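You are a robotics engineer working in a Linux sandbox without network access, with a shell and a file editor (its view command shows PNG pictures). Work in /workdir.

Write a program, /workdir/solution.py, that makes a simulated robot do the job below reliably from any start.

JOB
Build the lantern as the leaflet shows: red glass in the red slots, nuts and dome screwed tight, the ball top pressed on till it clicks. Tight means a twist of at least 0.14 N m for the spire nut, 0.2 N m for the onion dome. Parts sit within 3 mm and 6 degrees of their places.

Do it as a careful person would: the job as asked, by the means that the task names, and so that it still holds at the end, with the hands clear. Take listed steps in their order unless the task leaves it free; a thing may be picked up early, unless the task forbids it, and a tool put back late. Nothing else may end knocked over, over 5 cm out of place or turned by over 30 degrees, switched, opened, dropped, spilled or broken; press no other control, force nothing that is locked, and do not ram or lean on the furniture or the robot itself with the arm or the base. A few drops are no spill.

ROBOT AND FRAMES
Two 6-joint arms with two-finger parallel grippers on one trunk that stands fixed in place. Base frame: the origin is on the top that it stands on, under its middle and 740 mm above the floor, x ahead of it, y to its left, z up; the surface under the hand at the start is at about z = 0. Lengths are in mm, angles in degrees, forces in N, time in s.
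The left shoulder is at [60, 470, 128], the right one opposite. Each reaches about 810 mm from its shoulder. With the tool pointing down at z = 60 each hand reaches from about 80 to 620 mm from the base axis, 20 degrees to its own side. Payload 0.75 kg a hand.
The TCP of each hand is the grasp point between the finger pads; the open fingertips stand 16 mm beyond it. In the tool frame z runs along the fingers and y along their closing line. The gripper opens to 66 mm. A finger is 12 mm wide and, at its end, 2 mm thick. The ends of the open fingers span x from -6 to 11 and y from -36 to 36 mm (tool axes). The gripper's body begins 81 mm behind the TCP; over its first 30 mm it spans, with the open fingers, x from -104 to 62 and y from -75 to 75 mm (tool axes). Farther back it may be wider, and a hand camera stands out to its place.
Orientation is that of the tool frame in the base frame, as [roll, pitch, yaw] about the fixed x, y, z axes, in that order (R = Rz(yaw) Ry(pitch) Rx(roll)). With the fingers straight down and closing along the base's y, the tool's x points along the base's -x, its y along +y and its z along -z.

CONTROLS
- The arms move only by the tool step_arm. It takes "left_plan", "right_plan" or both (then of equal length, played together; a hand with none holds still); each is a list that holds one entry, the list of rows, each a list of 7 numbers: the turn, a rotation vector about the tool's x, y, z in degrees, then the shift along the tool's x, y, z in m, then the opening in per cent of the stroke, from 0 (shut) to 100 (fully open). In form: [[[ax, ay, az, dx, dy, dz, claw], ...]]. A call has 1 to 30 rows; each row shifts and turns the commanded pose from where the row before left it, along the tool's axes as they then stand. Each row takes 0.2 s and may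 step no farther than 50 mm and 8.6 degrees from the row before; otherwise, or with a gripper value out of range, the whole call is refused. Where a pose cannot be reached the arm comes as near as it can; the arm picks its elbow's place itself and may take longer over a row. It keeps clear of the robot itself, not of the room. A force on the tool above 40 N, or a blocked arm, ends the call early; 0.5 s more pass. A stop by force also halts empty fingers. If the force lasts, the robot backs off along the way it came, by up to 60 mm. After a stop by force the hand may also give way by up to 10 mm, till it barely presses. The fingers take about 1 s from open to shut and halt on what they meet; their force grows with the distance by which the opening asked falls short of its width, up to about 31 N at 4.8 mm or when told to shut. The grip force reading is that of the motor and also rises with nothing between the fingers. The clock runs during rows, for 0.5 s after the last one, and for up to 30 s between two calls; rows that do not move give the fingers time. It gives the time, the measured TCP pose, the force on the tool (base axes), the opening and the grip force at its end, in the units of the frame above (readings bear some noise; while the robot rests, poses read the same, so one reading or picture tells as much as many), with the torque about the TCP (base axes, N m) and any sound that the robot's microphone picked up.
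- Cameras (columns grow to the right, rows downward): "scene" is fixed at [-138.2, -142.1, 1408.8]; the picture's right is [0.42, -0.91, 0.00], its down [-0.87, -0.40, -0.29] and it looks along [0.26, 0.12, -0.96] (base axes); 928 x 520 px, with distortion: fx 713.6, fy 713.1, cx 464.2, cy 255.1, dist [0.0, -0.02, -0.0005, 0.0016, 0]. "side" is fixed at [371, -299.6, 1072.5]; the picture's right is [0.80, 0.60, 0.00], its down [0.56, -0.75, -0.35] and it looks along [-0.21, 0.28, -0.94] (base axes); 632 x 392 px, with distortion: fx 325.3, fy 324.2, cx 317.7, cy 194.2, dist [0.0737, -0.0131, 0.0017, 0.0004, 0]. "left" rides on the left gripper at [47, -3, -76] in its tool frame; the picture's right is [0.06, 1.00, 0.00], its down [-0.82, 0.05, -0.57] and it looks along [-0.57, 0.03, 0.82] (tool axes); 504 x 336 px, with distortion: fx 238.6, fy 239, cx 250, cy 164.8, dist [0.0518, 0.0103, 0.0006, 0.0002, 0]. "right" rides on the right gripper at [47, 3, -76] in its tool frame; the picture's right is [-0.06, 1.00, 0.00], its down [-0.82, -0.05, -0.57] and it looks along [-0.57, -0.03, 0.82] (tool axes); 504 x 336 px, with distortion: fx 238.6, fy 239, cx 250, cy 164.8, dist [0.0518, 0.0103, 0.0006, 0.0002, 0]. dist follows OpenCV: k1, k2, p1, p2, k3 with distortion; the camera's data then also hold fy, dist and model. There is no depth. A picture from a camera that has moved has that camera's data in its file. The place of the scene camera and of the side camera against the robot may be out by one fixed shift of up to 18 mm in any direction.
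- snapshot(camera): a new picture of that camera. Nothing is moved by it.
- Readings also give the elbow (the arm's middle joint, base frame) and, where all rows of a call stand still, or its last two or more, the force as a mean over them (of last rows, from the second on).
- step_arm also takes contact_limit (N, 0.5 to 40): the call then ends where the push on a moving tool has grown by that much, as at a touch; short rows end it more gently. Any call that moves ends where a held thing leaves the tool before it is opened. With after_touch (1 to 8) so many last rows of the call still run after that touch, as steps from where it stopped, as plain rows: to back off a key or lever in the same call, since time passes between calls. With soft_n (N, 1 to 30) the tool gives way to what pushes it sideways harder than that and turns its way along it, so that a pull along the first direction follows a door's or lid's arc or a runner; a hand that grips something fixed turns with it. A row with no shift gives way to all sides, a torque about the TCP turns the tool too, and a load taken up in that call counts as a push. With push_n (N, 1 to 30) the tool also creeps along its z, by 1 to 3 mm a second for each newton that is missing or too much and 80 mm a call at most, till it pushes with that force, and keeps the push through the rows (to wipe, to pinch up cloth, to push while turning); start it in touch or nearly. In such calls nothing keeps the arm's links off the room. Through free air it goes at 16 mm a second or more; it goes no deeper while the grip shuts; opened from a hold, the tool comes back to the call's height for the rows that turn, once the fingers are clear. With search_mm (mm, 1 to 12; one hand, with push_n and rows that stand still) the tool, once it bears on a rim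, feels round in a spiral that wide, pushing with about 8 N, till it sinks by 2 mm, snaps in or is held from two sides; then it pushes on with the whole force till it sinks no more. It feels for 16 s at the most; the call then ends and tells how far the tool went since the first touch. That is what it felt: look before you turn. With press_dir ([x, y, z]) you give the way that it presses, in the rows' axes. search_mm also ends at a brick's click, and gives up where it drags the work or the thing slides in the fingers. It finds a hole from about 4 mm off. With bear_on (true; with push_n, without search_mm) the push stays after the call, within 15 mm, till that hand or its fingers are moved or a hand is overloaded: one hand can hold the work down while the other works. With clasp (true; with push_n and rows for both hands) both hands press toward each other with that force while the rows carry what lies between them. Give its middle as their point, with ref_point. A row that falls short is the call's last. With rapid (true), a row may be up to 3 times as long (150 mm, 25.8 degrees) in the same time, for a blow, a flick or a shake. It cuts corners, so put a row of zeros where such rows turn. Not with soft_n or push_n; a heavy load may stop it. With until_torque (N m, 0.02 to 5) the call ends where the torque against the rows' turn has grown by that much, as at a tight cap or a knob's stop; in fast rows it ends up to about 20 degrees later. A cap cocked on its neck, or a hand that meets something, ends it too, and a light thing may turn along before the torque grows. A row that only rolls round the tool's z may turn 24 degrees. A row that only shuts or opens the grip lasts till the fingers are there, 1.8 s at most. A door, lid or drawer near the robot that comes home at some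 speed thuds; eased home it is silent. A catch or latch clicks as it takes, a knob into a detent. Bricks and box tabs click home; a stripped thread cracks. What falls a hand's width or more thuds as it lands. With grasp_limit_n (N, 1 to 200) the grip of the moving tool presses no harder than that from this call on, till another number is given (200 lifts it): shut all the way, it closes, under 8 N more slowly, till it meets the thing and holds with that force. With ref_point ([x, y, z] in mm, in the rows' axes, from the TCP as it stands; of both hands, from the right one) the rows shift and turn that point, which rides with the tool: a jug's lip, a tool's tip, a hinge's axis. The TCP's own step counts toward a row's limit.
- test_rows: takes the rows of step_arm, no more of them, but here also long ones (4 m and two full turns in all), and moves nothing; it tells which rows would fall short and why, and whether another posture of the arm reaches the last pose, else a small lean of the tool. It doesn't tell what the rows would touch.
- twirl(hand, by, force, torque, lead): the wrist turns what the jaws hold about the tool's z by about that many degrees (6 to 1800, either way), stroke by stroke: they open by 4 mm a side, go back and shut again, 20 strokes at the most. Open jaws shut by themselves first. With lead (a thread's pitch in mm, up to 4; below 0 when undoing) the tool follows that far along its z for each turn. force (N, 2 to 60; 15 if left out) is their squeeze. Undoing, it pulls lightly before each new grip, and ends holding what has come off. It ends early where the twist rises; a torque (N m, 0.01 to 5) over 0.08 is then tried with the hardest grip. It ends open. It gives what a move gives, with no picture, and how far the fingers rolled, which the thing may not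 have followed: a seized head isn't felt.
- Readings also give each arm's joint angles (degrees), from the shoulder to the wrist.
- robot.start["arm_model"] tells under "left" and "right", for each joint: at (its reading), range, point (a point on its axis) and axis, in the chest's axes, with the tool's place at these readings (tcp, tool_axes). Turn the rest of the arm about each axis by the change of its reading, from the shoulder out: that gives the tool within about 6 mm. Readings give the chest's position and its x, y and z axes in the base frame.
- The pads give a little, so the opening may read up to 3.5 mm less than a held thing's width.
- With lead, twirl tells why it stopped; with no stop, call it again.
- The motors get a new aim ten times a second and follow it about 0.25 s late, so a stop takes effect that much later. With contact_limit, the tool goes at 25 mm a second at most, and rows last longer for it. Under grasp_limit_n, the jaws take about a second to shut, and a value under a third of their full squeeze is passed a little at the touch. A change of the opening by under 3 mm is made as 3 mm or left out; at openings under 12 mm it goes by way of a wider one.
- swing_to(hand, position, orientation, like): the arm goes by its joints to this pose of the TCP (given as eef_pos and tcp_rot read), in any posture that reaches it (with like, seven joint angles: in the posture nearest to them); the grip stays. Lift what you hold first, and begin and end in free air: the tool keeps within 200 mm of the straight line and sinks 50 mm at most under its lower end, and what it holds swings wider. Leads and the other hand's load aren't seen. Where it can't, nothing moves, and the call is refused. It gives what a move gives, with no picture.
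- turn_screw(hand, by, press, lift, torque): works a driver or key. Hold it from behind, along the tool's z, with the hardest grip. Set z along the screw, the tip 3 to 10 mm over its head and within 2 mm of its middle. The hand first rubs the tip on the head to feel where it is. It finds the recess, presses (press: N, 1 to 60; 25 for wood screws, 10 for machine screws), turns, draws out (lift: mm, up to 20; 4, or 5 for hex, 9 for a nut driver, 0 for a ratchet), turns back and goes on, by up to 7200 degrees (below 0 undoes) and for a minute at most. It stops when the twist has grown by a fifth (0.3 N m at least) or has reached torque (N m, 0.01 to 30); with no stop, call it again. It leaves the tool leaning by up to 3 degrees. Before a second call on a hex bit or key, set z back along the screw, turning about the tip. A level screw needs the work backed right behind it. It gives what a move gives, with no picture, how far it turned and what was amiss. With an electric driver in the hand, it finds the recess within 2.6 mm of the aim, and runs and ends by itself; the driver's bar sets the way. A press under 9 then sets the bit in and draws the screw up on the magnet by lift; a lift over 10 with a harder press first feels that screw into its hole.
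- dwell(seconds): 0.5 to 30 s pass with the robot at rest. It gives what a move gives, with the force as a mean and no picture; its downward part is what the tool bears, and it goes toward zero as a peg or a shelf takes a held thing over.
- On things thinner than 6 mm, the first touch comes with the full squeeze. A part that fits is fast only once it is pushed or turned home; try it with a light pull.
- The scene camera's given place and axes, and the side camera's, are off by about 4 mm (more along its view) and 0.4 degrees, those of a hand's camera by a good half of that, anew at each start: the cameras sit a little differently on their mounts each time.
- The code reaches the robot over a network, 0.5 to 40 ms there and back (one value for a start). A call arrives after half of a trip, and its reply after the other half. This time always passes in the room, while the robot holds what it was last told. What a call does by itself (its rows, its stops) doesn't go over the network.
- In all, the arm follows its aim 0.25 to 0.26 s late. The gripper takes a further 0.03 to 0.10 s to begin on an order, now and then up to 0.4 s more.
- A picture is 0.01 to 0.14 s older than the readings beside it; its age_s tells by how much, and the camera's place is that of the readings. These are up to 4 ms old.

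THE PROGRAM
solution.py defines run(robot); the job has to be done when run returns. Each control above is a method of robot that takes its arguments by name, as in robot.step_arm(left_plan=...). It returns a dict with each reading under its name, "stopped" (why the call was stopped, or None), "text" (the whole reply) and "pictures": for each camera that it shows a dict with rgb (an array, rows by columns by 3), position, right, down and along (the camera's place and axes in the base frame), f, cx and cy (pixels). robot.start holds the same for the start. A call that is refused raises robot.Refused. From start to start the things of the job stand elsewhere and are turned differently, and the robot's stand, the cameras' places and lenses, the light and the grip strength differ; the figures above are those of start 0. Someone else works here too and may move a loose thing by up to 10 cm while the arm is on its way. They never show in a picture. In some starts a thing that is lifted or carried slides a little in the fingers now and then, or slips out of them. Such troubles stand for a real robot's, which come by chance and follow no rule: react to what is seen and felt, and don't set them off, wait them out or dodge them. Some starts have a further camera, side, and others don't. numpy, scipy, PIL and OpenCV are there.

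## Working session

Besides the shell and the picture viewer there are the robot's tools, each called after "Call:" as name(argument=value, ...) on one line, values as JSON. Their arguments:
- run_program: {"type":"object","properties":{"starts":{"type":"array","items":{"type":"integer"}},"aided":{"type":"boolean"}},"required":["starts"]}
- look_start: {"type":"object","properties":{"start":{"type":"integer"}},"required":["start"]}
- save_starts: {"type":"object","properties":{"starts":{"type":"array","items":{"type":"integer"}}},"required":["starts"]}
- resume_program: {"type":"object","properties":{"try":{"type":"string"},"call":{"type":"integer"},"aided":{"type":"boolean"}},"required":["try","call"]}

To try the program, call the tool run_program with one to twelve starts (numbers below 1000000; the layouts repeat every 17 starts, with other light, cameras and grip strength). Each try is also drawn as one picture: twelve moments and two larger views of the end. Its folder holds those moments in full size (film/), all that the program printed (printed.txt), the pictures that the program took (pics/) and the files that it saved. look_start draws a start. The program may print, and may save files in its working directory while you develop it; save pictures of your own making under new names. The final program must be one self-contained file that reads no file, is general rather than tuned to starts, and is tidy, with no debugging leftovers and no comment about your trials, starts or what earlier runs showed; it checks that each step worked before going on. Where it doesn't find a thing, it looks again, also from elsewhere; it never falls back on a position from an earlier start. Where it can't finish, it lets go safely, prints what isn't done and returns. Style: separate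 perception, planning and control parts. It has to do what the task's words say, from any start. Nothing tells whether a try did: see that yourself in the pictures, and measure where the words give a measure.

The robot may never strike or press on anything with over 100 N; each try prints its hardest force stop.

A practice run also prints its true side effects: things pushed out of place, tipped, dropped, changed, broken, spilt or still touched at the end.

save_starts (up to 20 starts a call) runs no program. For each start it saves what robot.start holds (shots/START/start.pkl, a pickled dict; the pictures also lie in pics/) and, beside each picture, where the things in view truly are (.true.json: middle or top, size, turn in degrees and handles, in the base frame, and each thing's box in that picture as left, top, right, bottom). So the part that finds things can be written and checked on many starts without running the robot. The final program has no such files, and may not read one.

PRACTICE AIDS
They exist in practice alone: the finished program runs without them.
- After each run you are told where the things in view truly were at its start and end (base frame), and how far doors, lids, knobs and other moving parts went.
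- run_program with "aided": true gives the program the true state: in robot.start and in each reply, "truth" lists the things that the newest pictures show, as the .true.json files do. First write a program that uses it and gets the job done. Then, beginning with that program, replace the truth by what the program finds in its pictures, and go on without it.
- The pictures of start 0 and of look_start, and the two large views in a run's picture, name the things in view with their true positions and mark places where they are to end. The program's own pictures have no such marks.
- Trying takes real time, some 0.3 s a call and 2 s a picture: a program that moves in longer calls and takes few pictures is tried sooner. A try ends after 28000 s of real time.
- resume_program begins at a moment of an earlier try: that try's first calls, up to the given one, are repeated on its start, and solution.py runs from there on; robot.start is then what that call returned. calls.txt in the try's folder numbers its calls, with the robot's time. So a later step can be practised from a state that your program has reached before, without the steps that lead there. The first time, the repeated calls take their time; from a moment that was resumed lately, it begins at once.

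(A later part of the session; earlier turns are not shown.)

```bash
cd /workdir; cat src/e_search.py src/f_planner.py
```

```text
# ======================================================================================
# Perception: searching the table, and telling colours and holes
# ======================================================================================

TABLE_AREA = np.array([(-20.0, -560.0), (780.0, 580.0)])


def is_big(shape):
    return shape.radius > 80


def resting_poses(kind):
    """The ways in which a thing can rest on the table: its pose over the origin, and the yaws that differ."""
    step = np.clip(400 / kind.shape.radius, 2, 15)
    yaws = np.arange(-20, 21, 2) if kind is LEAFLET else np.arange(0, kind.period or 1, step)
    poses = [(np.eye(4), yaws)]
    if kind.lying:
        poses.append((pose((0, 0, kind.lying)) @ turn(1, 90) @ pose(-kind.shape.centre), np.arange(0, 360, 15)))
    return poses


class Survey:
    """Maps of where some views show something other than the table and the things known on it."""

    def __init__(self, world, views, area, cell):
        self.cell, self.layers = cell, {}
        self.grid = np.dstack(np.meshgrid(*[np.arange(low, high, cell) for low, high in np.transpose(area)]))
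        self.sources = []
        for view in views:
            picture = view.picture
            pixels = np.dstack(np.meshgrid(np.arange(1, picture.width, 3), np.arange(1, picture.height, 3)))
            hidden = covered(world.in_view(view), picture.rays(pixels), 2000, -2).reshape(pixels.shape[:2])
            hidden = cv2.resize(hidden.astype(np.float32), (picture.width, picture.height)) > 0.2
            seen = ~hidden & ~picture.robot
            self.sources.append((picture, inverse(world.pose(view.hand.camera, view)),
                                 np.dstack([(1 - picture.table) * seen, seen]).astype(np.float32)))

    def layer(self, z):
        """How occupied the cells look at this height, and how surely some view shows each of them free."""
        if z not in self.layers:
            points = np.c_[self.grid.reshape(-1, 2), np.full(self.grid[..., 0].size, z)]
            total, free = np.zeros(self.grid.shape, np.float32), np.zeros(self.grid.shape[:2], np.float32)
            for picture, back, evidence in self.sources:
                local = carry(back, points)
                pixels = np.where(local[:, 2:] > 30, np.clip(picture.project(local), -9, 2000), -9)
                found = sample(evidence, pixels.reshape(self.grid.shape))
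                total += found
                free = np.maximum(free, found[..., 1] - found[..., 0])
            self.layers[z] = total[..., 0] / np.maximum(total[..., 1], 1) * (1 - free / 2), np.where(total[..., 1] < 0.5, 0.6, free)
        return self.layers[z]

    def search(self, shape, rest, yaws):
        """For each cell, the best score of the shape resting there, and the yaw that gives it."""
        cloud = carry(rest, shape.cloud)
        slack = 7 if is_big(shape) else 3
        half = int((np.linalg.norm(cloud[:, :2], axis=1).max() + slack + 9) / self.cell) + 1
        flat = np.dstack(np.meshgrid(*[np.arange(-half, half + 1) * self.cell] * 2))
        heights = [3.0] if is_big(shape) else [float(round(share * cloud[:, 2].max())) for share in (0.1, 0.35, 0.6, 0.85)]
        sections = [shape.contains(carry(inverse(rest), np.c_[flat.reshape(-1, 2), np.full(flat[..., 0].size, z)]))
                    .reshape(flat.shape[:2]).astype(np.float32) for z in heights]
        gap = cv2.distanceTransform((sum(sections) == 0).astype(np.uint8), cv2.DIST_L2, 5) * self.cell
        ring = ((gap > slack) & (gap < slack + 8)).astype(np.float32)
        weights = np.sqrt([section.sum() for section in sections])

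        def response(image, template, yaw):
            turned = cv2.warpAffine(template, cv2.getRotationMatrix2D((half, half), -float(yaw), 1), template.shape)
            return cv2.filter2D(image.astype(np.float32), -1, turned / turned.sum(), borderType=cv2.BORDER_CONSTANT)

        scores = np.array([sum(w * response(self.layer(z)[0], section, yaw) for z, section, w in zip(heights, sections, weights) if w)
                           * response(self.layer(heights[0])[1], ring, yaw) for yaw in yaws]) / weights.sum()
        return scores.max(axis=0), yaws[scores.argmax(axis=0)]

    def candidates(self, kind, shape, count=1, around=None):
        """The best places for a thing, as pairs of score and pose, for each way of resting."""
        found = []
        for rest, yaws in resting_poses(kind):
            scores, best_yaws = self.search(shape, rest, yaws)
            if around is not None:
                scores *= np.linalg.norm(self.grid - around[:2], axis=2) < 25
            for _ in range(count):
                cell = np.unravel_index(scores.argmax(), scores.shape)
                found.append((scores[cell], planar(*self.grid[cell], best_yaws[cell]) @ rest))
                scores[np.linalg.norm(self.grid - self.grid[cell], axis=2) < 0.8 * shape.radius + 10] = 0
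        return sorted(found, key=lambda pair: -pair[0])


def table_edges(world, views):
    """How far the table top reaches ahead and to the right; walls may stand there."""
    survey = Survey(world, views, ((150, -760), (860, -250)), 4)
    xs, ys = survey.grid[0, :, 0], survey.grid[:, 0, 1]
    free = survey.layer(0.0)[1] > 0.8
    far = xs[free[ys > -500].mean(axis=0) > 0.3]
    right = ys[free[:, (xs > 250) & (xs < 600)].mean(axis=1) > 0.3]
    return far.max(initial=world.far_wall), right.min(initial=world.right_wall)


def overlap(world, view, shape, T, without=()):
    """How well a shape's silhouette at T agrees with what isn't table in a view, from 0 to 1; None if it's hidden."""
    picture, local = view.picture, inverse(world.pose(view.hand.camera, view)) @ T
    points = carry(local, shape.cloud)
    pixels = picture.project(points[points[:, 2] > 30])
    pixels = pixels[picture.inside(pixels)]
    if len(pixels) < 0.4 * len(points):
        return None
    halo = 8 * picture.focal[0] / np.linalg.norm(carry(local, shape.centre))
    step = max(1.0, np.ptp(pixels, axis=0).max() / 110)
    window = np.dstack(np.meshgrid(*[np.arange(low - halo, high + halo, step)
                                     for low, high in zip(pixels.min(axis=0), pixels.max(axis=0))]))
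    rays, size = picture.rays(window), window.shape[:2]
    body = covered([(shape, local)], rays, 2000).reshape(size)
    seen = picture.inside(window, 0) & ~covered(world.in_view(view, without), rays, 2000, -2).reshape(size)
    if np.sum(body & seen) < 0.4 * body.sum() + 10:
        return None
    near = cv2.distanceTransform((~body).astype(np.uint8), cv2.DIST_L2, 5) * step < halo
    best = 0.0
    for shift in itertools.product((-1.2, 0, 1.2), repeat=2):
        stuff = (1 - sample(picture.table, window + np.multiply(shift, step))) * seen
        best = max(best, np.sum(stuff * body) / (np.sum(body & seen) + np.sum(stuff * (near & ~body))))
    return best


def redness(world, views, thing, points):
    """The mean redness of those points of a thing that the views show."""
    values = [np.zeros(1)]
    for view in views:
        local = carry(world.relative(thing, view.hand.camera, view), points)
        pixels = view.picture.project(local)
        seen = (local[:, 2] > 30) & view.picture.inside(pixels) & ~covered(world.in_view(view, [thing]), local, 0.98)
        values.append(sample(view.picture.redness, np.clip(pixels, -9, 2000)[None])[0][seen])
    return np.concatenate(values).mean()


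def red_slots(world, views, base):
    """The three red slots: those of odd or those of even number."""
    walls = list(itertools.product(np.arange(-15, 16, 5), (-3, 3), (6, 10)))
    even, odd = [redness(world, views, base, np.vstack([carry(slot_place(k), walls) for k in range(first, 6, 2)]))
                 for first in (0, 1)]
    trace("slots", even, odd)
    return [0, 2, 4] if even > odd else [1, 3, 5]


def red_panels(world, views, panels):
    """The three reddest panels."""
    face = list(itertools.product(np.arange(-10, 11, 5), (0,), np.arange(30, 76, 5)))
    trace("panels", np.array([redness(world, views, panel, face) for panel in panels]))
    return sorted(panels, key=lambda panel: -redness(world, views, panel, face))[:3]


def sixth_turn_gain(world, views, thing):
    """How much better the base or the roof matches the views when it is turned by a sixth of a turn."""
    gain, tight = 0.0, np.diag([0.5, 0.5, 0.5, 0.2, 0.2, 0.3]) ** 2
    for view in views:
        T, others = world.relative(thing, view.hand.camera, view), world.in_view(view, [thing])
        fits = [refine(view.picture, thing.kind.shape, T @ turn(2, angle), tight, others, np.zeros(6)) for angle in (0, 60)]
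        gain += fits[1].match - fits[0].match if all(fits) else 0
    return gain

# ======================================================================================
# Planning
# ======================================================================================

JOINT_LOW = np.array([-140, -45, 19, -110, 10, -171])
JOINT_HIGH = np.array([140, 79, 150, 110, 122, 171])
BODY_MARGIN, FINGER_MARGIN = 7.0, 1.5
PARKED = np.array([0, -8, 78, 0, 110, 0.0])
DOWN = np.array([0, 0, -1.0])
HOVER, RELEASE = 45.0, 12.0


def pointing(direction, tilt, roll):
    """The tool pointing down, tilted towards a heading and rolled."""
    return turn(2, direction) @ turn(1, 180 - tilt) @ turn(2, roll)


def hand_blocks(opening):
    """The solids of a hand in the tool frame, each with the margin that it has to keep."""
    fingers = [(block, np.array([0, side * opening / 2, 0]), FINGER_MARGIN if block.weight else 4.0)
               for side, shape in FINGERS.items() for block in shape.solids]
    return fingers + [(block, np.zeros(3), BODY_MARGIN) for block in HAND_BODY.solids]


class Space:
    """The room that one hand, with this opening and with what it holds, has among the things."""

    def __init__(self, world, hand, opening, without=(), alone=False):
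        self.world, self.hand = world, hand
        blocks = hand_blocks(opening)
        load = [t for t in world.present(without) if hand in lineage(t)]
        for thing in load:
            shape = thing.kind.shape
            blocks.append((box(*zip(shape.low, shape.high)).moved(world.relative(thing, hand)), np.zeros(3), 2.0))
        self.planes = np.vstack([np.c_[b.planes[:, :3], b.planes[:, 3] - b.planes[:, :3] @ at - margin] for b, at, margin in blocks])
        self.first_plane = np.cumsum([0] + [len(b.planes) for b, _, _ in blocks])[:-1]
        self.corners = np.vstack([b.corners + at for b, at, _ in blocks])
        self.margins = np.concatenate([[margin if margin > FINGER_MARGIN else -9] * len(b.corners) for b, _, margin in blocks])
        clouds = [carry(world.pose(t), t.kind.shape.cloud) for t in world.present([*without, *load])]
        clouds += [carry(T, shape.cloud) for shape, T in world.fixtures]
        for other in world.hands.values():
            if other is not hand and not alone:
                elbow, wrist, tool = other.kinematics.frames(other.q)
                clouds += [carry(tool, HAND_BODY.cloud), carry(tool, [(0, y, FINGERTIP) for y in (-33, 0, 33)])]
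                clouds += [np.linspace(elbow[:3, 3], wrist[:3, 3], 12) + 45 * d for d in np.vstack([np.eye(3), -np.eye(3)])]
        self.cloud = np.vstack(clouds).astype(np.float32)

    def joints(self, T):
        q = self.hand.kinematics.joints(T)
        if q is not None:
            reading = q - self.world.joint_errors(self.hand, q)
            clear_of_wall = self.hand.kinematics.elbow_back(q)[1] > self.world.right_wall + 45
            if clear_of_wall and np.all((reading > JOINT_LOW) & (reading < JOINT_HIGH)):
                return q
        return None

    def room(self, T, enough=30.0):
        """The spare clearance with the tool at T, up to enough; negative where it collides or can't reach."""
        q = self.joints(T)
        if q is None:
            return -np.inf
        elbow, wrist = [frame[:3, 3] for frame in self.hand.kinematics.frames(q)[:2]]
        corners = carry(T, self.corners)
        spare = min(enough, np.min(corners[:, 2] - self.margins), corners[:, 1].min() - self.world.right_wall - 5,
                    self.world.far_wall - 5 - corners[:, 0].max())
        if spare < 0 or corners[:, 2].min() < -0.5:
            return min(spare, -1.0)
        reach = enough + BODY_MARGIN
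        near = self.cloud[self.cloud[:, 2] > corners[:, 2].min() - reach]
        local = (near - T[:3, 3]) @ T[:3, :3]
        local = local[np.all((local > self.corners.min(axis=0) - reach) & (local < self.corners.max(axis=0) + reach), axis=1)]
        if len(local):
            spare = min(spare, np.maximum.reduceat(self.planes[:, :3] @ local.T + self.planes[:, 3:], self.first_plane).min())
        high = near[near[:, 2] > min(wrist[2], elbow[2]) - 50 - enough] - wrist
        if len(high):
            along = np.clip(high @ unit(elbow - wrist), 0, np.linalg.norm(elbow - wrist))
            spare = min(spare, np.linalg.norm(high - np.outer(along, unit(elbow - wrist)), axis=1).min() - 48)
        return spare

    def clear(self, a, b, spare):
        """Whether the straight way between two sets of joints keeps this clearance."""
        count = 2 + int(np.max(np.abs(b - a) * (9, 9, 8, 4, 4, 2)) / 14)
        shares = np.linspace(0, 1, count)[1:]
        return all(self.room(self.hand.kinematics.forward(a + share * (b - a)), spare + 1) >= spare
                   for share in sorted(shares, key=lambda s: abs(s - 0.5)))

    def exits(self, q, spare):
        """Joints higher up that are reached from q on a clear way; the tool leans or draws in where it is short of reach."""
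        T = self.hand.kinematics.forward(q)
        inward = unit((self.hand.kinematics.shoulder - T[:3, 3]) * (1, 1, 0))
        here = self.room(T)
        need = min(spare, here - 1.5) if np.isfinite(here) else -np.inf
        found = [(q, need)]
        for height in (25, 50, 90, 140, 200):
            for lean, pull in ((0, 0), (7, 0), (14, 0), (0, 40), (22, 0), (22, 40), (0, 100), (22, 100), (22, 170)):
                rotation = from_twist(np.r_[0, 0, 0, lean * np.cross(inward, DOWN)])[:3, :3] @ T[:3, :3]
                option = self.joints(pose(T[:3, 3] + pull * inward - height * DOWN, rotation))
                if option is not None and self.clear(q, option, need):
                    found.append((option, spare))
                    break
        return found

    def path(self, start, goal):
        """A list of joints from start to goal along which the hand stays clear, or None."""
        middle = np.array([(start[0] + goal[0]) / 2, 0, 85, 0, 95, (start[5] + goal[5]) / 2])
        if self.clear(start, goal, 20):
            return [start, goal]
        for spare in (25.0, 15.0, 6.0, 1.0):
            ways = [([start, a, *via, b, goal], min(need1, need2) if not via and min(need1, need2) > spare - 6 else spare)
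                    for (a, need1), (b, need2) in itertools.product(self.exits(start, spare), self.exits(goal, spare))
                    for via in ([], [middle])]
            for points, need in sorted(ways, key=lambda way: sum(effort(a, b) for a, b in zip(way[0], way[0][1:]))):
                if all(self.clear(a, b, need) for a, b in zip(points[1:], points[2:-1])):
                    return [start] + [b for a, b in zip(points, points[1:]) if b is not a]
        return None


def effort(a, b):
    """About how many seconds the way between two sets of joints takes."""
    return np.max(np.abs(b - a) / (22, 25, 25, 40, 40, 40))


def strain(q):
    """A penalty for joints near the ends of their ranges."""
    return np.sum(np.maximum(1 - np.minimum(q - JOINT_LOW, JOINT_HIGH - q) / (10, 10, 14, 15, 15, 12), 0) ** 2)


def viewpoint(world, hand, point, distance, slant, unlike=(), without=(), roll=None):
    """A tool pose from which the camera sees a point from this distance, about slant degrees off the vertical.

    Directions that differ from those of the cameras in unlike are preferred. With a roll, the point is in the middle.
    """
    space = Space(world, hand, FULL_OPENING)
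    sights = [(-0.35, 0)] if roll is not None else [(-0.33, 0), (-0.25, -0.5), (-0.25, 0.5)]
    rolls = [roll] if roll is not None else [hand.q[5], *range(-150, 151, 50)]
    leans = [(0, 0), *itertools.product(range(0, 360, 45), (15, 30, 45))]
    outward, options = heading(point - hand.kinematics.shoulder), []
    for (direction, tilt), angle, sight in itertools.product(leans, rolls, sights):
        T = pointing(outward + direction, tilt, angle + direction)
        ray = T[:3, :3] @ unit(np.array([*sight, 1]))
        T[:3, 3] = point - distance * ray - T[:3, :3] @ hand.camera.rest[:3, 3]
        q = space.joints(T) if T[2, 3] > 75 else None
        if q is not None:
            similar = sum(max(0, 1 - angle_between(ray, point - other[:3, 3]) / 45) for other in unlike)
            options.append((effort(hand.q, q) / 2 + 2 * strain(q) + abs(angle_between(ray, DOWN) - slant) / 15 + 4 * similar, T))
    others = [(t.kind.shape, world.pose(t)) for t in world.present(without)]
    probes = point + np.vstack([np.zeros(3), 12 * np.eye(3), -12 * np.eye(3)[:2]])
    fallback = None
    for _, T in sorted(options, key=lambda option: option[0])[:200]:
        if space.room(T) >= 15:
            back = inverse(T @ hand.camera.rest)
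            if not covered([(shape, back @ at) for shape, at in others], carry(back, probes), 0.95).any():
                return T
            fallback = T if fallback is None else fallback
    return fallback


class Place:
    """Where a part can sit: at a pose on a host, or on the table if that is None.

    entry is the height over it at which the part starts to be guided, and stop that from which it has to be screwed or
    pressed home. A part that can't come from straight above comes from aside, which is a shift in the host's axes.
    """

    def __init__(self, host, rest, entry=0.0, aside=(0, 0, 0), stop=0.0):
        self.host, self.rest, self.entry, self.aside, self.stop = host, rest, entry, np.array(aside, float), stop

    def pose(self, world):
        return world.pose(self.host) @ self.rest

    def way(self, world):
        """The shifts from the seat by which a part leaves it."""
        aside, up = world.pose(self.host)[:3, :3] @ self.aside, -DOWN
        if self.aside.any():
            return [(self.entry + 8) * up, aside + (self.entry + 10) * up, 2 * aside + (self.entry + 35) * up]
        return [(self.entry + 25) * up]


def is_upright(T):
    return T[2, 2] > 0.8


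def grip_pose(kind, yaw, tilt):
    """The tool in the frame of the part that it holds; it tilts about the fingers' closing line."""
    aside = 0 if kind in (NUT, DOME) and tilt == 0 else PAD_MIDDLE
    beyond = kind.beyond if abs(tilt) < 40 else min(kind.beyond, 0.45 * kind.width)
    return planar(0, 0, yaw, kind.grip_height) @ turn(1, 180 - tilt) @ pose((-aside, 0, beyond - FINGERTIP))


def approach_cost(space, T, shifts):
    """The cost of coming to a tool pose by way of its shifted copies, and the joints there."""
    ends = [space.joints(pose(shift) @ T) for shift in [np.zeros(3), *shifts]]
    spare = -1 if any(q is None for q in ends) else 8
    for shift in [np.zeros(3), *shifts, 0.15 * shifts[0], 0.4 * shifts[0]]:
        spare = min(spare, space.room(pose(shift) @ T, 8)) if spare >= 0 else spare
    if spare < 0:
        return np.inf, None
    return 4 * np.mean([strain(q) for q in ends]) + 3 * (1 - spare / 8) ** 2 + abs(ends[0][5]) / 300, ends[0]


class Move:
    """A way to carry a part to a place: the hand, the tool's pose in the part's frame, and the part's on the host."""

    def __init__(self, cost, hand=None, grip=None, place=None, seat=None):
        self.cost, self.hand, self.grip, self.place, self.seat = cost, hand, grip, place, seat


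def grip_choices(kind, start, goal, seat):
    """The tilts with which a part may be held, each with the lean that the part may be left with, and a cost."""
    screwed = kind in (NUT, DOME) and goal.host is not None
    if not is_upright(seat):
        choices = [(tilt, 0, ((tilt - 90) / 25) ** 2) for tilt in (90, 82, 98, 72, 108, 60, 120)]
    elif not is_upright(start):
        leans = (2, 6, 12, 18) if kind is NUT else (0, 0)
        choices = [] if screwed else [(tilt, lean, (lean / 12) ** 2) for tilt, lean in zip((42, 46, 52, 58), leans)]
    else:
        choices = [(tilt, 0, (tilt / 25) ** 2) for tilt in ((0,) if screwed else (0, 10, 20, 28, 36, 44))]
    return [(sign * tilt, sign * lean, cost + 0.4 * (sign < 0 and is_upright(start)))
            for tilt, lean, cost in choices for sign in ((1, -1) if tilt else (1,))]


def plan_move(world, part, start, source, goal):
    """The best way to bring a part from the pose start, at the place source (if any), to the place goal."""
    kind, seat, best = part.kind, goal.pose(world), Move(np.inf)
    yaws1, yaws2 = [range(0, 360, 15 if is_upright(T) and kind is not PANEL else 180) for T in (start, seat)]
    if not is_upright(start) and not is_upright(seat):
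        yaws1 = [yaw + roll for yaw in yaws1 for roll in (0, -9, 9)]
    way_out, way_in = source.way(world) if source else [-HOVER * DOWN], goal.way(world)
    for hand in world.hands.values():
        taking = Space(world, hand, kind.opening, [part], alone=True)
        leaving = Space(world, hand, kind.width + RELEASE, [part], alone=True)
        for tilt, lean, cost in grip_choices(kind, start, goal, seat):
            cost += 0.6 * (np.abs(hand.q - PARKED).max() < 12)
            if cost >= best.cost:
                continue
            leaning = pose((0, 0, kind.width / 2 * np.sin(abs(lean) * RAD))) @ turn(1, lean)
            picks = [(yaw, *approach_cost(taking, start @ grip_pose(kind, yaw, tilt), way_out)) for yaw in yaws1]
            picks = [pick for pick in picks if pick[1] < np.inf]
            puts = [(yaw, *approach_cost(leaving, seat @ turn(2, yaw) @ leaning @ grip_pose(kind, 0, tilt), way_in))
                    for yaw in yaws2 if picks]
            for (yaw1, cost1, q1), (yaw2, cost2, q2) in itertools.product(picks, puts):
                if cost2 < np.inf and (yaw2 - yaw1) % (kind.period or 1) == 0:
                    total = cost + cost1 + cost2 + (effort(hand.q, q1) + effort(q1, q2)) / 6
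                    if total < best.cost:
                        best = Move(total, hand, grip_pose(kind, yaw1, tilt), goal,
                                    goal.rest @ turn(2, yaw2) @ leaning @ turn(2, -yaw1))
    return best


def free_spots(world, part, goal, count=5):
    """Some places on the table with room round them, near a part and its goal."""
    clouds = [carry(world.pose(t), t.kind.shape.cloud) for t in world.present([part])]
    clouds += [carry(T, shape.cloud) for shape, T in world.fixtures]
    spots = np.array(list(itertools.product(range(110, 520, 15), range(-440, 440, 15))), float)
    room = cKDTree(np.vstack(clouds)[:, :2]).query(spots)[0] - part.kind.shape.high[0]
    from_arm = np.min([np.linalg.norm(spots - h.kinematics.shoulder[:2], axis=1) for h in world.hands.values()], axis=0)
    costs = (sum(np.linalg.norm(spots - T[:2, 3], axis=1) for T in (world.pose(part), goal.pose(world))) / 400
             + np.abs(from_arm - 360) / 150 + np.maximum(70 - room, 0) / 20 + np.where(room < 25, np.inf, 0))
    places = []
    while len(places) < count and costs.min() < np.inf:
        spot = spots[costs.argmin()]
        places.append(Place(None, planar(*spot)))
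        costs[np.linalg.norm(spots - spot, axis=1) < 70] = np.inf
    return places


def lying_at(world, kind, spot):
    """A place for a part to lie at a spot, with its top towards the nearer arm, from where it is easily stood up."""
    toward = min((hand.kinematics.shoulder - spot.rest[:3, 3] for hand in world.hands.values()), key=np.linalg.norm)
    return Place(None, spot.rest @ turn(2, heading(toward)) @ resting_poses(kind)[1][0])


def plan_route(world, part, goal, stations):
    """The first move of the best way to bring a part to its goal, directly or with new grips at a station."""
    start = world.pose(part)
    routes = [[goal]] + [[station, goal] for station in stations]
    if not is_upright(start):
        routes += [[lying_at(world, part.kind, station), station, goal] for station in stations if station.host is None]
    best, least = Move(np.inf), np.inf
    for route in routes:
        moves, total, T, source = [], 2.0 * len(route), start, part.place
        for place in route:
            if total + len(route) - len(moves) < least:
                moves.append(plan_move(world, part, T, source, place))
                total, T, source = total + moves[-1].cost, place.pose(world), place
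        if len(moves) == len(route) and total < least:
            best, least = moves[0], total
    return best
```

```bash
cd /workdir; cat src/g_control.py src/h_lookout.py
```

```text
# ======================================================================================
# Control
# ======================================================================================

class Failure(Exception):
    """A step didn't work."""


class Arm:
    """Moves one hand to true poses, by way of the estimate of its errors."""

    ROW_SHIFT, ROW_TURN = 42.0, 8.0
    TRIM_GAIN, TRIM_LIMIT = np.array([0.7, 0.7, 0.5, 0.3, 0.3, 0.6]), np.array([8, 8, 10, 1.5, 1.5, 2])
    DROOP, FRICTION = np.array([0, 0.3, 0.34, 0, 0.08, 0]), np.array([0.11, 0.55, 0.42, 0.24, 0.2, 0.14])

    def __init__(self, robot, world, side):
        self.robot, self.world, self.side = robot, world, side
        self.hand = world.hands[side]
        self.kinematics = self.hand.kinematics
        self.opening = FULL_OPENING
        self.command = self.reply = None
        self.goal, self.sense, self.trim = self.hand.q, np.zeros(6), np.zeros(6)

    @property
    def tool(self):
        return self.world.pose(self.hand)

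    @property
    def twist(self):
        """The torque against a clockwise turn of the upright tool."""
        return self.reply[self.side + "_wrist_torque"][2]

    def note(self, reply):
        self.reply = reply
        for hand in self.world.hands.values():
            hand.read(reply)
        return reply

    def resync(self):
        """Makes the pose that the arm is at its commanded one."""
        self.command, self.goal = self.hand.reading, self.hand.q
        angles = Rotation.from_matrix(self.command[:3, :3]).as_euler("xyz", degrees=True)
        self.note(self.robot.swing_to(hand=self.side, position=self.command[:3, 3].tolist(), orientation=angles.tolist()))

    def aim(self, T):
        """The joints, as the motors read them, that put the tool truly at T."""
        q = self.kinematics.joints(T)
        if q is None:
            raise Failure(f"a pose is out of the {self.side} arm's reach")
        return q - self.world.joint_errors(self.hand, q)

    def send(self, poses, **options):
        """Commands one pose a row; tells whether the arm got to the last. Rows are rounded as the robot rounds them."""
        for first in range(0, len(poses), 30):
            rows = []
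            for T in poses[first:first + 30]:
                twist = to_twist(inverse(self.command) @ T)
                shift, rotation = twist[:3].round(1), twist[3:].round(2)
                self.command = self.command @ from_twist(np.r_[shift, rotation])
                rows.append([*rotation.tolist(), *(shift / 1000).tolist(), 100 * self.opening / FULL_OPENING])
            reply = self.note(self.robot.step_arm(**{self.side + "_plan": [rows]}, **options))
            if reply["stopped"]:
                print(f"The {self.side} arm stopped: {reply['stopped']}")
                self.resync()
                return False
        return True

    def play(self, commands, **options):
        """Runs through commanded poses, in as many rows as it takes."""
        poses = [self.command]
        for command in commands:
            twist = to_twist(inverse(poses[-1]) @ command)
            count = 1 + int(max(np.linalg.norm(twist[:3]) / 49, np.linalg.norm(twist[3:]) / 8.5))
            poses += [poses[-1] @ from_twist(twist * k / count) for k in range(1, count + 1)]
        return self.send(poses[1:], **options)

    def led(self, way):
        """Commanded poses for a list of joints; each joint is led by as much as weight and friction hold it back."""
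        commands = []
        for q in way:
            self.sense = np.clip(self.sense + (q - self.goal) / 0.15, -1, 1)
            self.goal = q
            lead = self.sense * self.FRICTION - self.DROOP
            load = self.kinematics.sag(q)[0]
            lead[1] += 0.55 * abs(load) * self.sense[1] - 1.35 * load
            commands.append(self.kinematics.forward(np.clip(q + lead, JOINT_LOW - 3, JOINT_HIGH + 3)))
        return commands

    def relax(self):
        """Starts the next move from where the arm is, so that it no longer presses on anything."""
        self.goal, self.trim = self.hand.q, np.zeros(6)

    def follow(self, path, still=0):
        """Goes along straight lines between sets of true joints."""
        way = [self.hand.q]
        for q in path[1:]:
            start, goal = way[-1], self.aim(self.kinematics.forward(q))
            poses = [self.kinematics.forward(start + share * (goal - start)) for share in np.linspace(0, 1, 9)]
            steps = np.array([to_twist(inverse(a) @ b) for a, b in zip(poses, poses[1:])])
            count = 1 + int(8 * max(np.linalg.norm(steps[:, :3], axis=1).max() / self.ROW_SHIFT,
                                    np.linalg.norm(steps[:, 3:], axis=1).max() / self.ROW_TURN))
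            way += [start + (goal - start) * k / count for k in range(1, count + 1)]
        if len(way) > 1:
            way.insert(-1, 0.25 * way[-2] + 0.75 * way[-1])
            self.relax()
            commands = self.led(way[1:])
            if not self.play(commands + commands[-1:] * still):
                raise Failure(f"the {self.side} arm was stopped on its way")

    def travel(self, T, opening=None, still=1):
        """Goes to a pose on a way that is clear of everything."""
        wide = max(self.opening, opening or 0)
        space = Space(self.world, self.hand, self.hand.width if self.world.children(self.hand) else wide)
        goal = space.joints(T)
        path = None if goal is None else space.path(self.kinematics.joints(self.tool), goal)
        if path is None:
            raise Failure(f"the {self.side} arm has no clear way")
        self.opening = opening or self.opening
        self.follow(path, still)

    def shift(self, shifts, speed=60.0):
        """Goes straight through poses that are shifted from the present one, as far as the arm reaches."""
        start, space, points = self.tool, Space(self.world, self.hand, self.hand.width), [np.zeros(3)]
        for shift in shifts:
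            points += list(np.linspace(points[-1], shift, 2 + int(np.linalg.norm(shift - points[-1]) / speed / 0.2))[1:])
        poses = list(itertools.takewhile(lambda T: space.joints(T) is not None, (pose(p) @ start for p in points[1:])))
        self.relax()
        return not poses or self.play(self.led([self.aim(T) for T in poses]))

    def rise(self, height):
        return self.shift([-height * DOWN])

    def error(self, T, point):
        """How far a point that rides on the tool, and the tool's turn, are from where the pose T has them."""
        tool = self.tool
        return np.r_[carry(tool, point) - carry(T, point), to_twist(pose(rotation=tool[:3, :3] @ T[:3, :3].T))[3:]]

    def lower(self, T, point, speed=30.0, **options):
        """Goes straight to T, trimmed about a point on the tool by what earlier moves fell short of."""
        centre, start = carry(T, point), self.kinematics.forward(self.goal)
        goal = self.kinematics.forward(self.aim(pose(centre) @ from_twist(self.trim) @ pose(-centre) @ T))
        twist = to_twist(inverse(start) @ goal)
        count = 1 + int(np.linalg.norm(twist[:3]) / speed / 0.2)
        way = [self.kinematics.joints(start @ from_twist(twist * k / count)) for k in range(1, count + 1)]
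        return self.play(self.led(way), **options)

    def settle(self, T, point, heights, tolerance=(np.inf, np.inf, np.inf)):
        """Comes down over T through these heights, trimming away the error of the point at each.

        It goes on in a few small steps till the errors sideways, in height and in yaw are within the tolerance.
        """
        for k, height in enumerate([*heights, *(heights[-1] - 0.4 * np.arange(1, 5))]):
            goal = lifted(T, height)
            if not self.lower(goal, point):
                raise Failure(f"the {self.side} arm was stopped on its way down")
            error = self.error(goal, point)
            trace("settle", height, error, self.trim)
            if k >= len(heights) - 1 and np.all(np.abs([np.hypot(*error[:2]), error[2], error[5]]) < tolerance):
                return
            self.trim = np.clip(self.trim - error * self.TRIM_GAIN, -self.TRIM_LIMIT, self.TRIM_LIMIT)

    def grip(self, opening, **options):
        self.opening = opening
        self.play([self.command] * (1 if opening else 2), **options)
        return self.hand.width

    def release(self, kind):
        """Stops pressing and opens just enough to be clear of a part."""
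        self.relax()
        self.opening = min(kind.width + RELEASE, FULL_OPENING)
        self.play(self.led([self.goal] * 3))

    def roll(self, angle):
        """Turns the wrist's last joint to this angle."""
        change = angle - self.kinematics.joints(self.command)[5]
        self.goal = np.r_[self.goal[:5], angle]
        steps = np.linspace(0, change, 2 + int(abs(change) / 23.5))[1:]
        if not self.send([self.command @ turn(2, step) for step in steps]):
            raise Failure(f"the {self.side} wrist was stopped")

    def view(self):
        return View(self.hand, self.robot.snapshot(camera=self.side)["pictures"][self.side])

# ======================================================================================
# Skills: looking
# ======================================================================================

SCAN = [(70, 370, 270, 15), (68, 320, 300, -10), (65, 220, 265, -15), (10, 220, 265, -15), (12, 330, 300, -8),
        (12, 370, 270, 20), (42, 380, 270, 10)]
LEAST_MATCH, LEAST_OVERLAP = 0.3, 0.62


class Lookout:
    """Finds things with the hand cameras and keeps the world up to date."""

    def __init__(self, robot):
        self.world = World(robot.start)
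        self.arms = [Arm(robot, self.world, side) for side in ("left", "right")]
        for arm in self.arms:
            arm.resync()

    def park(self, arm):
        if np.abs(arm.hand.q - PARKED).max() > 12:
            arm.travel(arm.kinematics.forward(PARKED), still=0)

    def use(self, arm):
        """Gets the other arm out of this one's way."""
        for other in self.arms:
            if other is not arm:
                self.park(other)
        return arm

    def observe(self, view, thing, *spreads):
        """Fits a thing to a view; where it matches, the world is updated.

        The spreads are covariances of moves that it may have made, the likelier ones first.
        """
        best, merit, moved = None, -np.inf, None
        for spread in spreads or [np.zeros((6, 6))]:
            fit = self.world.fit(view, thing, spread)
            if fit and fit.cost < 30 and fit.match - 0.004 * fit.cost > merit + 0.05 + 2 / fit.count:
                best, merit, moved = fit, fit.match - 0.004 * fit.cost, spread
        trace_fit(self.world, view, thing, best, [s is moved for s in spreads])
        if best is None or best.match < LEAST_MATCH:
            return False
        self.world.loosen(thing, moved)
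        self.world.absorb(view, thing, best)
        return True

    def scan(self, swing=0.0):
        """Pictures of the whole table from high above."""
        views = []
        for arm in self.arms:
            if self.world.children(arm.hand):
                continue
            self.use(arm)
            for direction, radius, height, tilt in SCAN:
                direction = -np.sign(arm.kinematics.shoulder[1]) * (direction + swing)
                foot = arm.kinematics.shoulder * (1, 1, 0)
                try:
                    arm.travel(pose(foot + polar(radius, direction, height)) @ pointing(direction, tilt, swing), FULL_OPENING)
                except Failure:
                    continue
                views.append(arm.view())
        return views

    def close_views(self, point, distance, slants, without=(), arm=None):
        """Pictures of a point from several sides."""
        views = []
        nearest = sorted(self.arms, key=lambda a: np.linalg.norm(a.kinematics.shoulder - point) + 80 * self.is_parked(a))
        arm = self.use(arm or next(a for a in nearest if not self.world.children(a.hand)))
        for slant in slants:
            cameras = [self.world.pose(view.hand.camera, view) for view in views]
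            options = (viewpoint(self.world, arm.hand, point, distance * k, slant, cameras, without) for k in (1, 1.3, 1.7, 2.2))
            T = next((option for option in options if option is not None), None)
            if T is not None:
                arm.travel(T, FULL_OPENING)
                views.append(arm.view())
        return views

    @staticmethod
    def is_parked(arm):
        return np.abs(arm.hand.q - PARKED).max() < 12

    def find_base(self, base, views):
        """Finds the base in single views, as the arms' errors are not known yet."""
        candidates = [(score, view, T) for view in views
                      for score, T in Survey(self.world, [view], TABLE_AREA, 5).candidates(BASE, BASE.shape, 2)]
        rough, fits = np.diag([5, 5, 8, 2, 2, 3]) ** 2, []
        for score, view, T in sorted(candidates, key=lambda c: -c[0])[:12]:
            self.world.put(base, None, T, np.zeros(6))
            fit = locate(view.picture, BASE.shape, self.world.relative(base, view.hand.camera, view), rough,
                         self.world.in_view(view, [base]))
            trace("base candidate", score, T[:2, 3], fit and fit.match, fit and fit.count)
            if fit and fit.match > LEAST_MATCH:
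                fits.append((fit.match * min(fit.count, 500) ** 0.3, view, T, fit))
        base.lost = True
        if fits:
            _, view, T, fit = max(fits, key=lambda f: f[0])
            self.world.put(base, None, T, level_spread(T, 25, 5, lean=0.05))
            self.world.absorb(view, base, fit)
        return not base.lost

    def find_surroundings(self, leaflet, views):
        """Notes the leaflet and the walls, which the arms have to keep clear of."""
        leaflet.lost = True
        score, T = Survey(self.world, views, TABLE_AREA, 5).candidates(LEAFLET, LEAFLET.shape)[0]
        trace("leaflet", score, T[:2, 3], heading(T[:, 0]))
        if score > 0.3:
            self.world.put(leaflet, None, T, np.zeros(6))

    def calibrate(self, arm, base):
        """Learns a hand's errors from pictures of the base at many angles."""
        self.use(arm)
        views, way = [], 1 if arm.hand.q[5] < 0 else -1
        for roll, distance, slant in ((0, 260, 15), (-55, 220, 35), (-110, 230, 10), (-160, 220, 30),
                                      (-30, 200, 45), (50, 230, 5), (110, 210, 40), (160, 230, 15)):
            centre = carry(self.world.pose(base), (0, 0, 45))
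            cameras = [self.world.pose(view.hand.camera, view) for view in views]
            T = viewpoint(self.world, arm.hand, centre, distance, slant, cameras, [base], way * roll)
            if T is not None:
                arm.travel(T, FULL_OPENING)
                view = arm.view()
                if self.observe(view, base):
                    views.append(view)
        if len(views) < 4:
            raise Failure(f"the {arm.side} camera can't make out the base")
        return views

    def resolve_sixth_turn(self, thing, views):
        gain = sixth_turn_gain(self.world, views, thing)
        trace("sixth turn gain", thing.kind.name, gain)
        if gain > 0:
            T = self.world.pose(thing) @ turn(2, 60)
            self.world.put(thing, None, T, level_spread(T, 2, 1, lean=0.05))
            for view in views:
                self.observe(view, thing)

    def settle_on(self, thing, T, views):
        """Puts a found thing into the world and fits it to the views that show it best; without a match it stays lost."""
        big, shape = is_big(thing.kind.shape), self.world.assembly(thing)
        self.world.put(thing, None, T, level_spread(T, 4 if big else 2, 2 if big else 10))
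        shown = [view for view in views if overlap(self.world, view, shape, T, [thing, *self.world.children(thing)])]
        shown.sort(key=lambda view: np.linalg.norm(self.world.relative(thing, view.hand.camera, view)[:3, 3]))
        seen = [view for view in shown[:4] if self.observe(view, thing)]
        thing.lost = not seen
        if seen and thing.kind.period == 120:
            self.resolve_sixth_turn(thing, seen)

    def discover_big(self, things, views, area):
        survey = Survey(self.world, views, area, 4)
        options = [(score, thing, T) for thing in things for score, T in survey.candidates(thing.kind, thing.kind.shape, 2)]
        taken = []
        for score, thing, T in sorted(options, key=lambda option: -option[0]):
            trace("big", thing.kind.name, score, T[:2, 3])
            if thing.lost and score > 0.6 and all(np.linalg.norm(T[:2, 3] - p) > 50 for p in taken):
                self.settle_on(thing, T, views)
                taken.append(T[:2, 3])

    def identify(self, point, things, views):
        """Which of some lost small things the views show near a point, if any; it is put into the world."""
        options, survey = [], Survey(self.world, views, (point[:2] - 85, point[:2] + 85), 1.0)
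        for thing in {thing.kind: thing for thing in things}.values():
            for _, T in survey.candidates(thing.kind, thing.kind.shape, around=point):
                overlaps = [overlap(self.world, view, thing.kind.shape, T) for view in views]
                options.append((np.mean([o for o in overlaps if o is not None] or 0), thing, T))
        trace("identify", point, [(t.kind.name, round(s, 2), round(T[2, 2])) for s, t, T in options])
        score, thing, T = max(options, key=lambda option: option[0])
        if score < LEAST_OVERLAP:
            return None
        self.settle_on(thing, T, views)
        return None if thing.lost else thing

    def discover_small(self, things, views, area):
        """Looks closely at the likely places of lost small things; returns those at which none was found."""
        survey, spots, empty = Survey(self.world, views, area, 2.5), [], []
        for kind in {thing.kind.name: thing.kind for thing in things}.values():
            for score, T in survey.candidates(kind, kind.shape, 2 + sum(t.kind is kind for t in things)):
                spots.append((score, carry(T, kind.shape.centre), kind.width / 2))
        distinct = []
        for score, point, radius in sorted(spots, key=lambda spot: -spot[0]):
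            if score > 0.3 and all(np.linalg.norm((point - p)[:2]) > r + radius for _, p, r in distinct):
                distinct.append((score, point, radius))
        while distinct and any(thing.lost for thing in things):
            here = min(self.arms, key=self.is_parked).tool[:3, 3]
            distinct.sort(key=lambda spot: np.linalg.norm(spot[1] - here) / 1000 - min(spot[0], 0.6))
            score, point, _ = distinct.pop(0)
            trace("spot", score, point)
            close = self.close_views(point, 165, (20, 30))
            if not close or not self.identify(point, [thing for thing in things if thing.lost], close):
                empty.append(point)
        return empty

    def discover(self, things, views, area=TABLE_AREA):
        big = [thing for thing in things if thing.lost and is_big(thing.kind.shape)]
        small = [thing for thing in things if thing.lost and thing not in big]
        if big:
            self.discover_big(big, views, area)
        return self.discover_small(small, views, area) if small else []

    def search_near(self, things, point):
        """Looks for lost things round a point."""
        views = self.close_views(point * (1, 1, 0), 300, (10, 25, 25))
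        self.discover(things, views, np.clip((point[:2] - 300, point[:2] + 300), *TABLE_AREA))

    def find(self, things, places=()):
        """Finds lost things: round the places where they were last seen, else anywhere on the table."""
        places = list(places)
        for swing in (8, -8, 0):
            for point in places[:3]:
                if any(thing.lost for thing in things):
                    self.search_near(things, point)
            if not any(thing.lost for thing in things):
                return
            places = self.discover(things, self.scan(swing))
        missing = [thing.kind.name for thing in things if thing.lost]
        if missing:
            raise Failure("can't find: " + ", ".join(missing))
```

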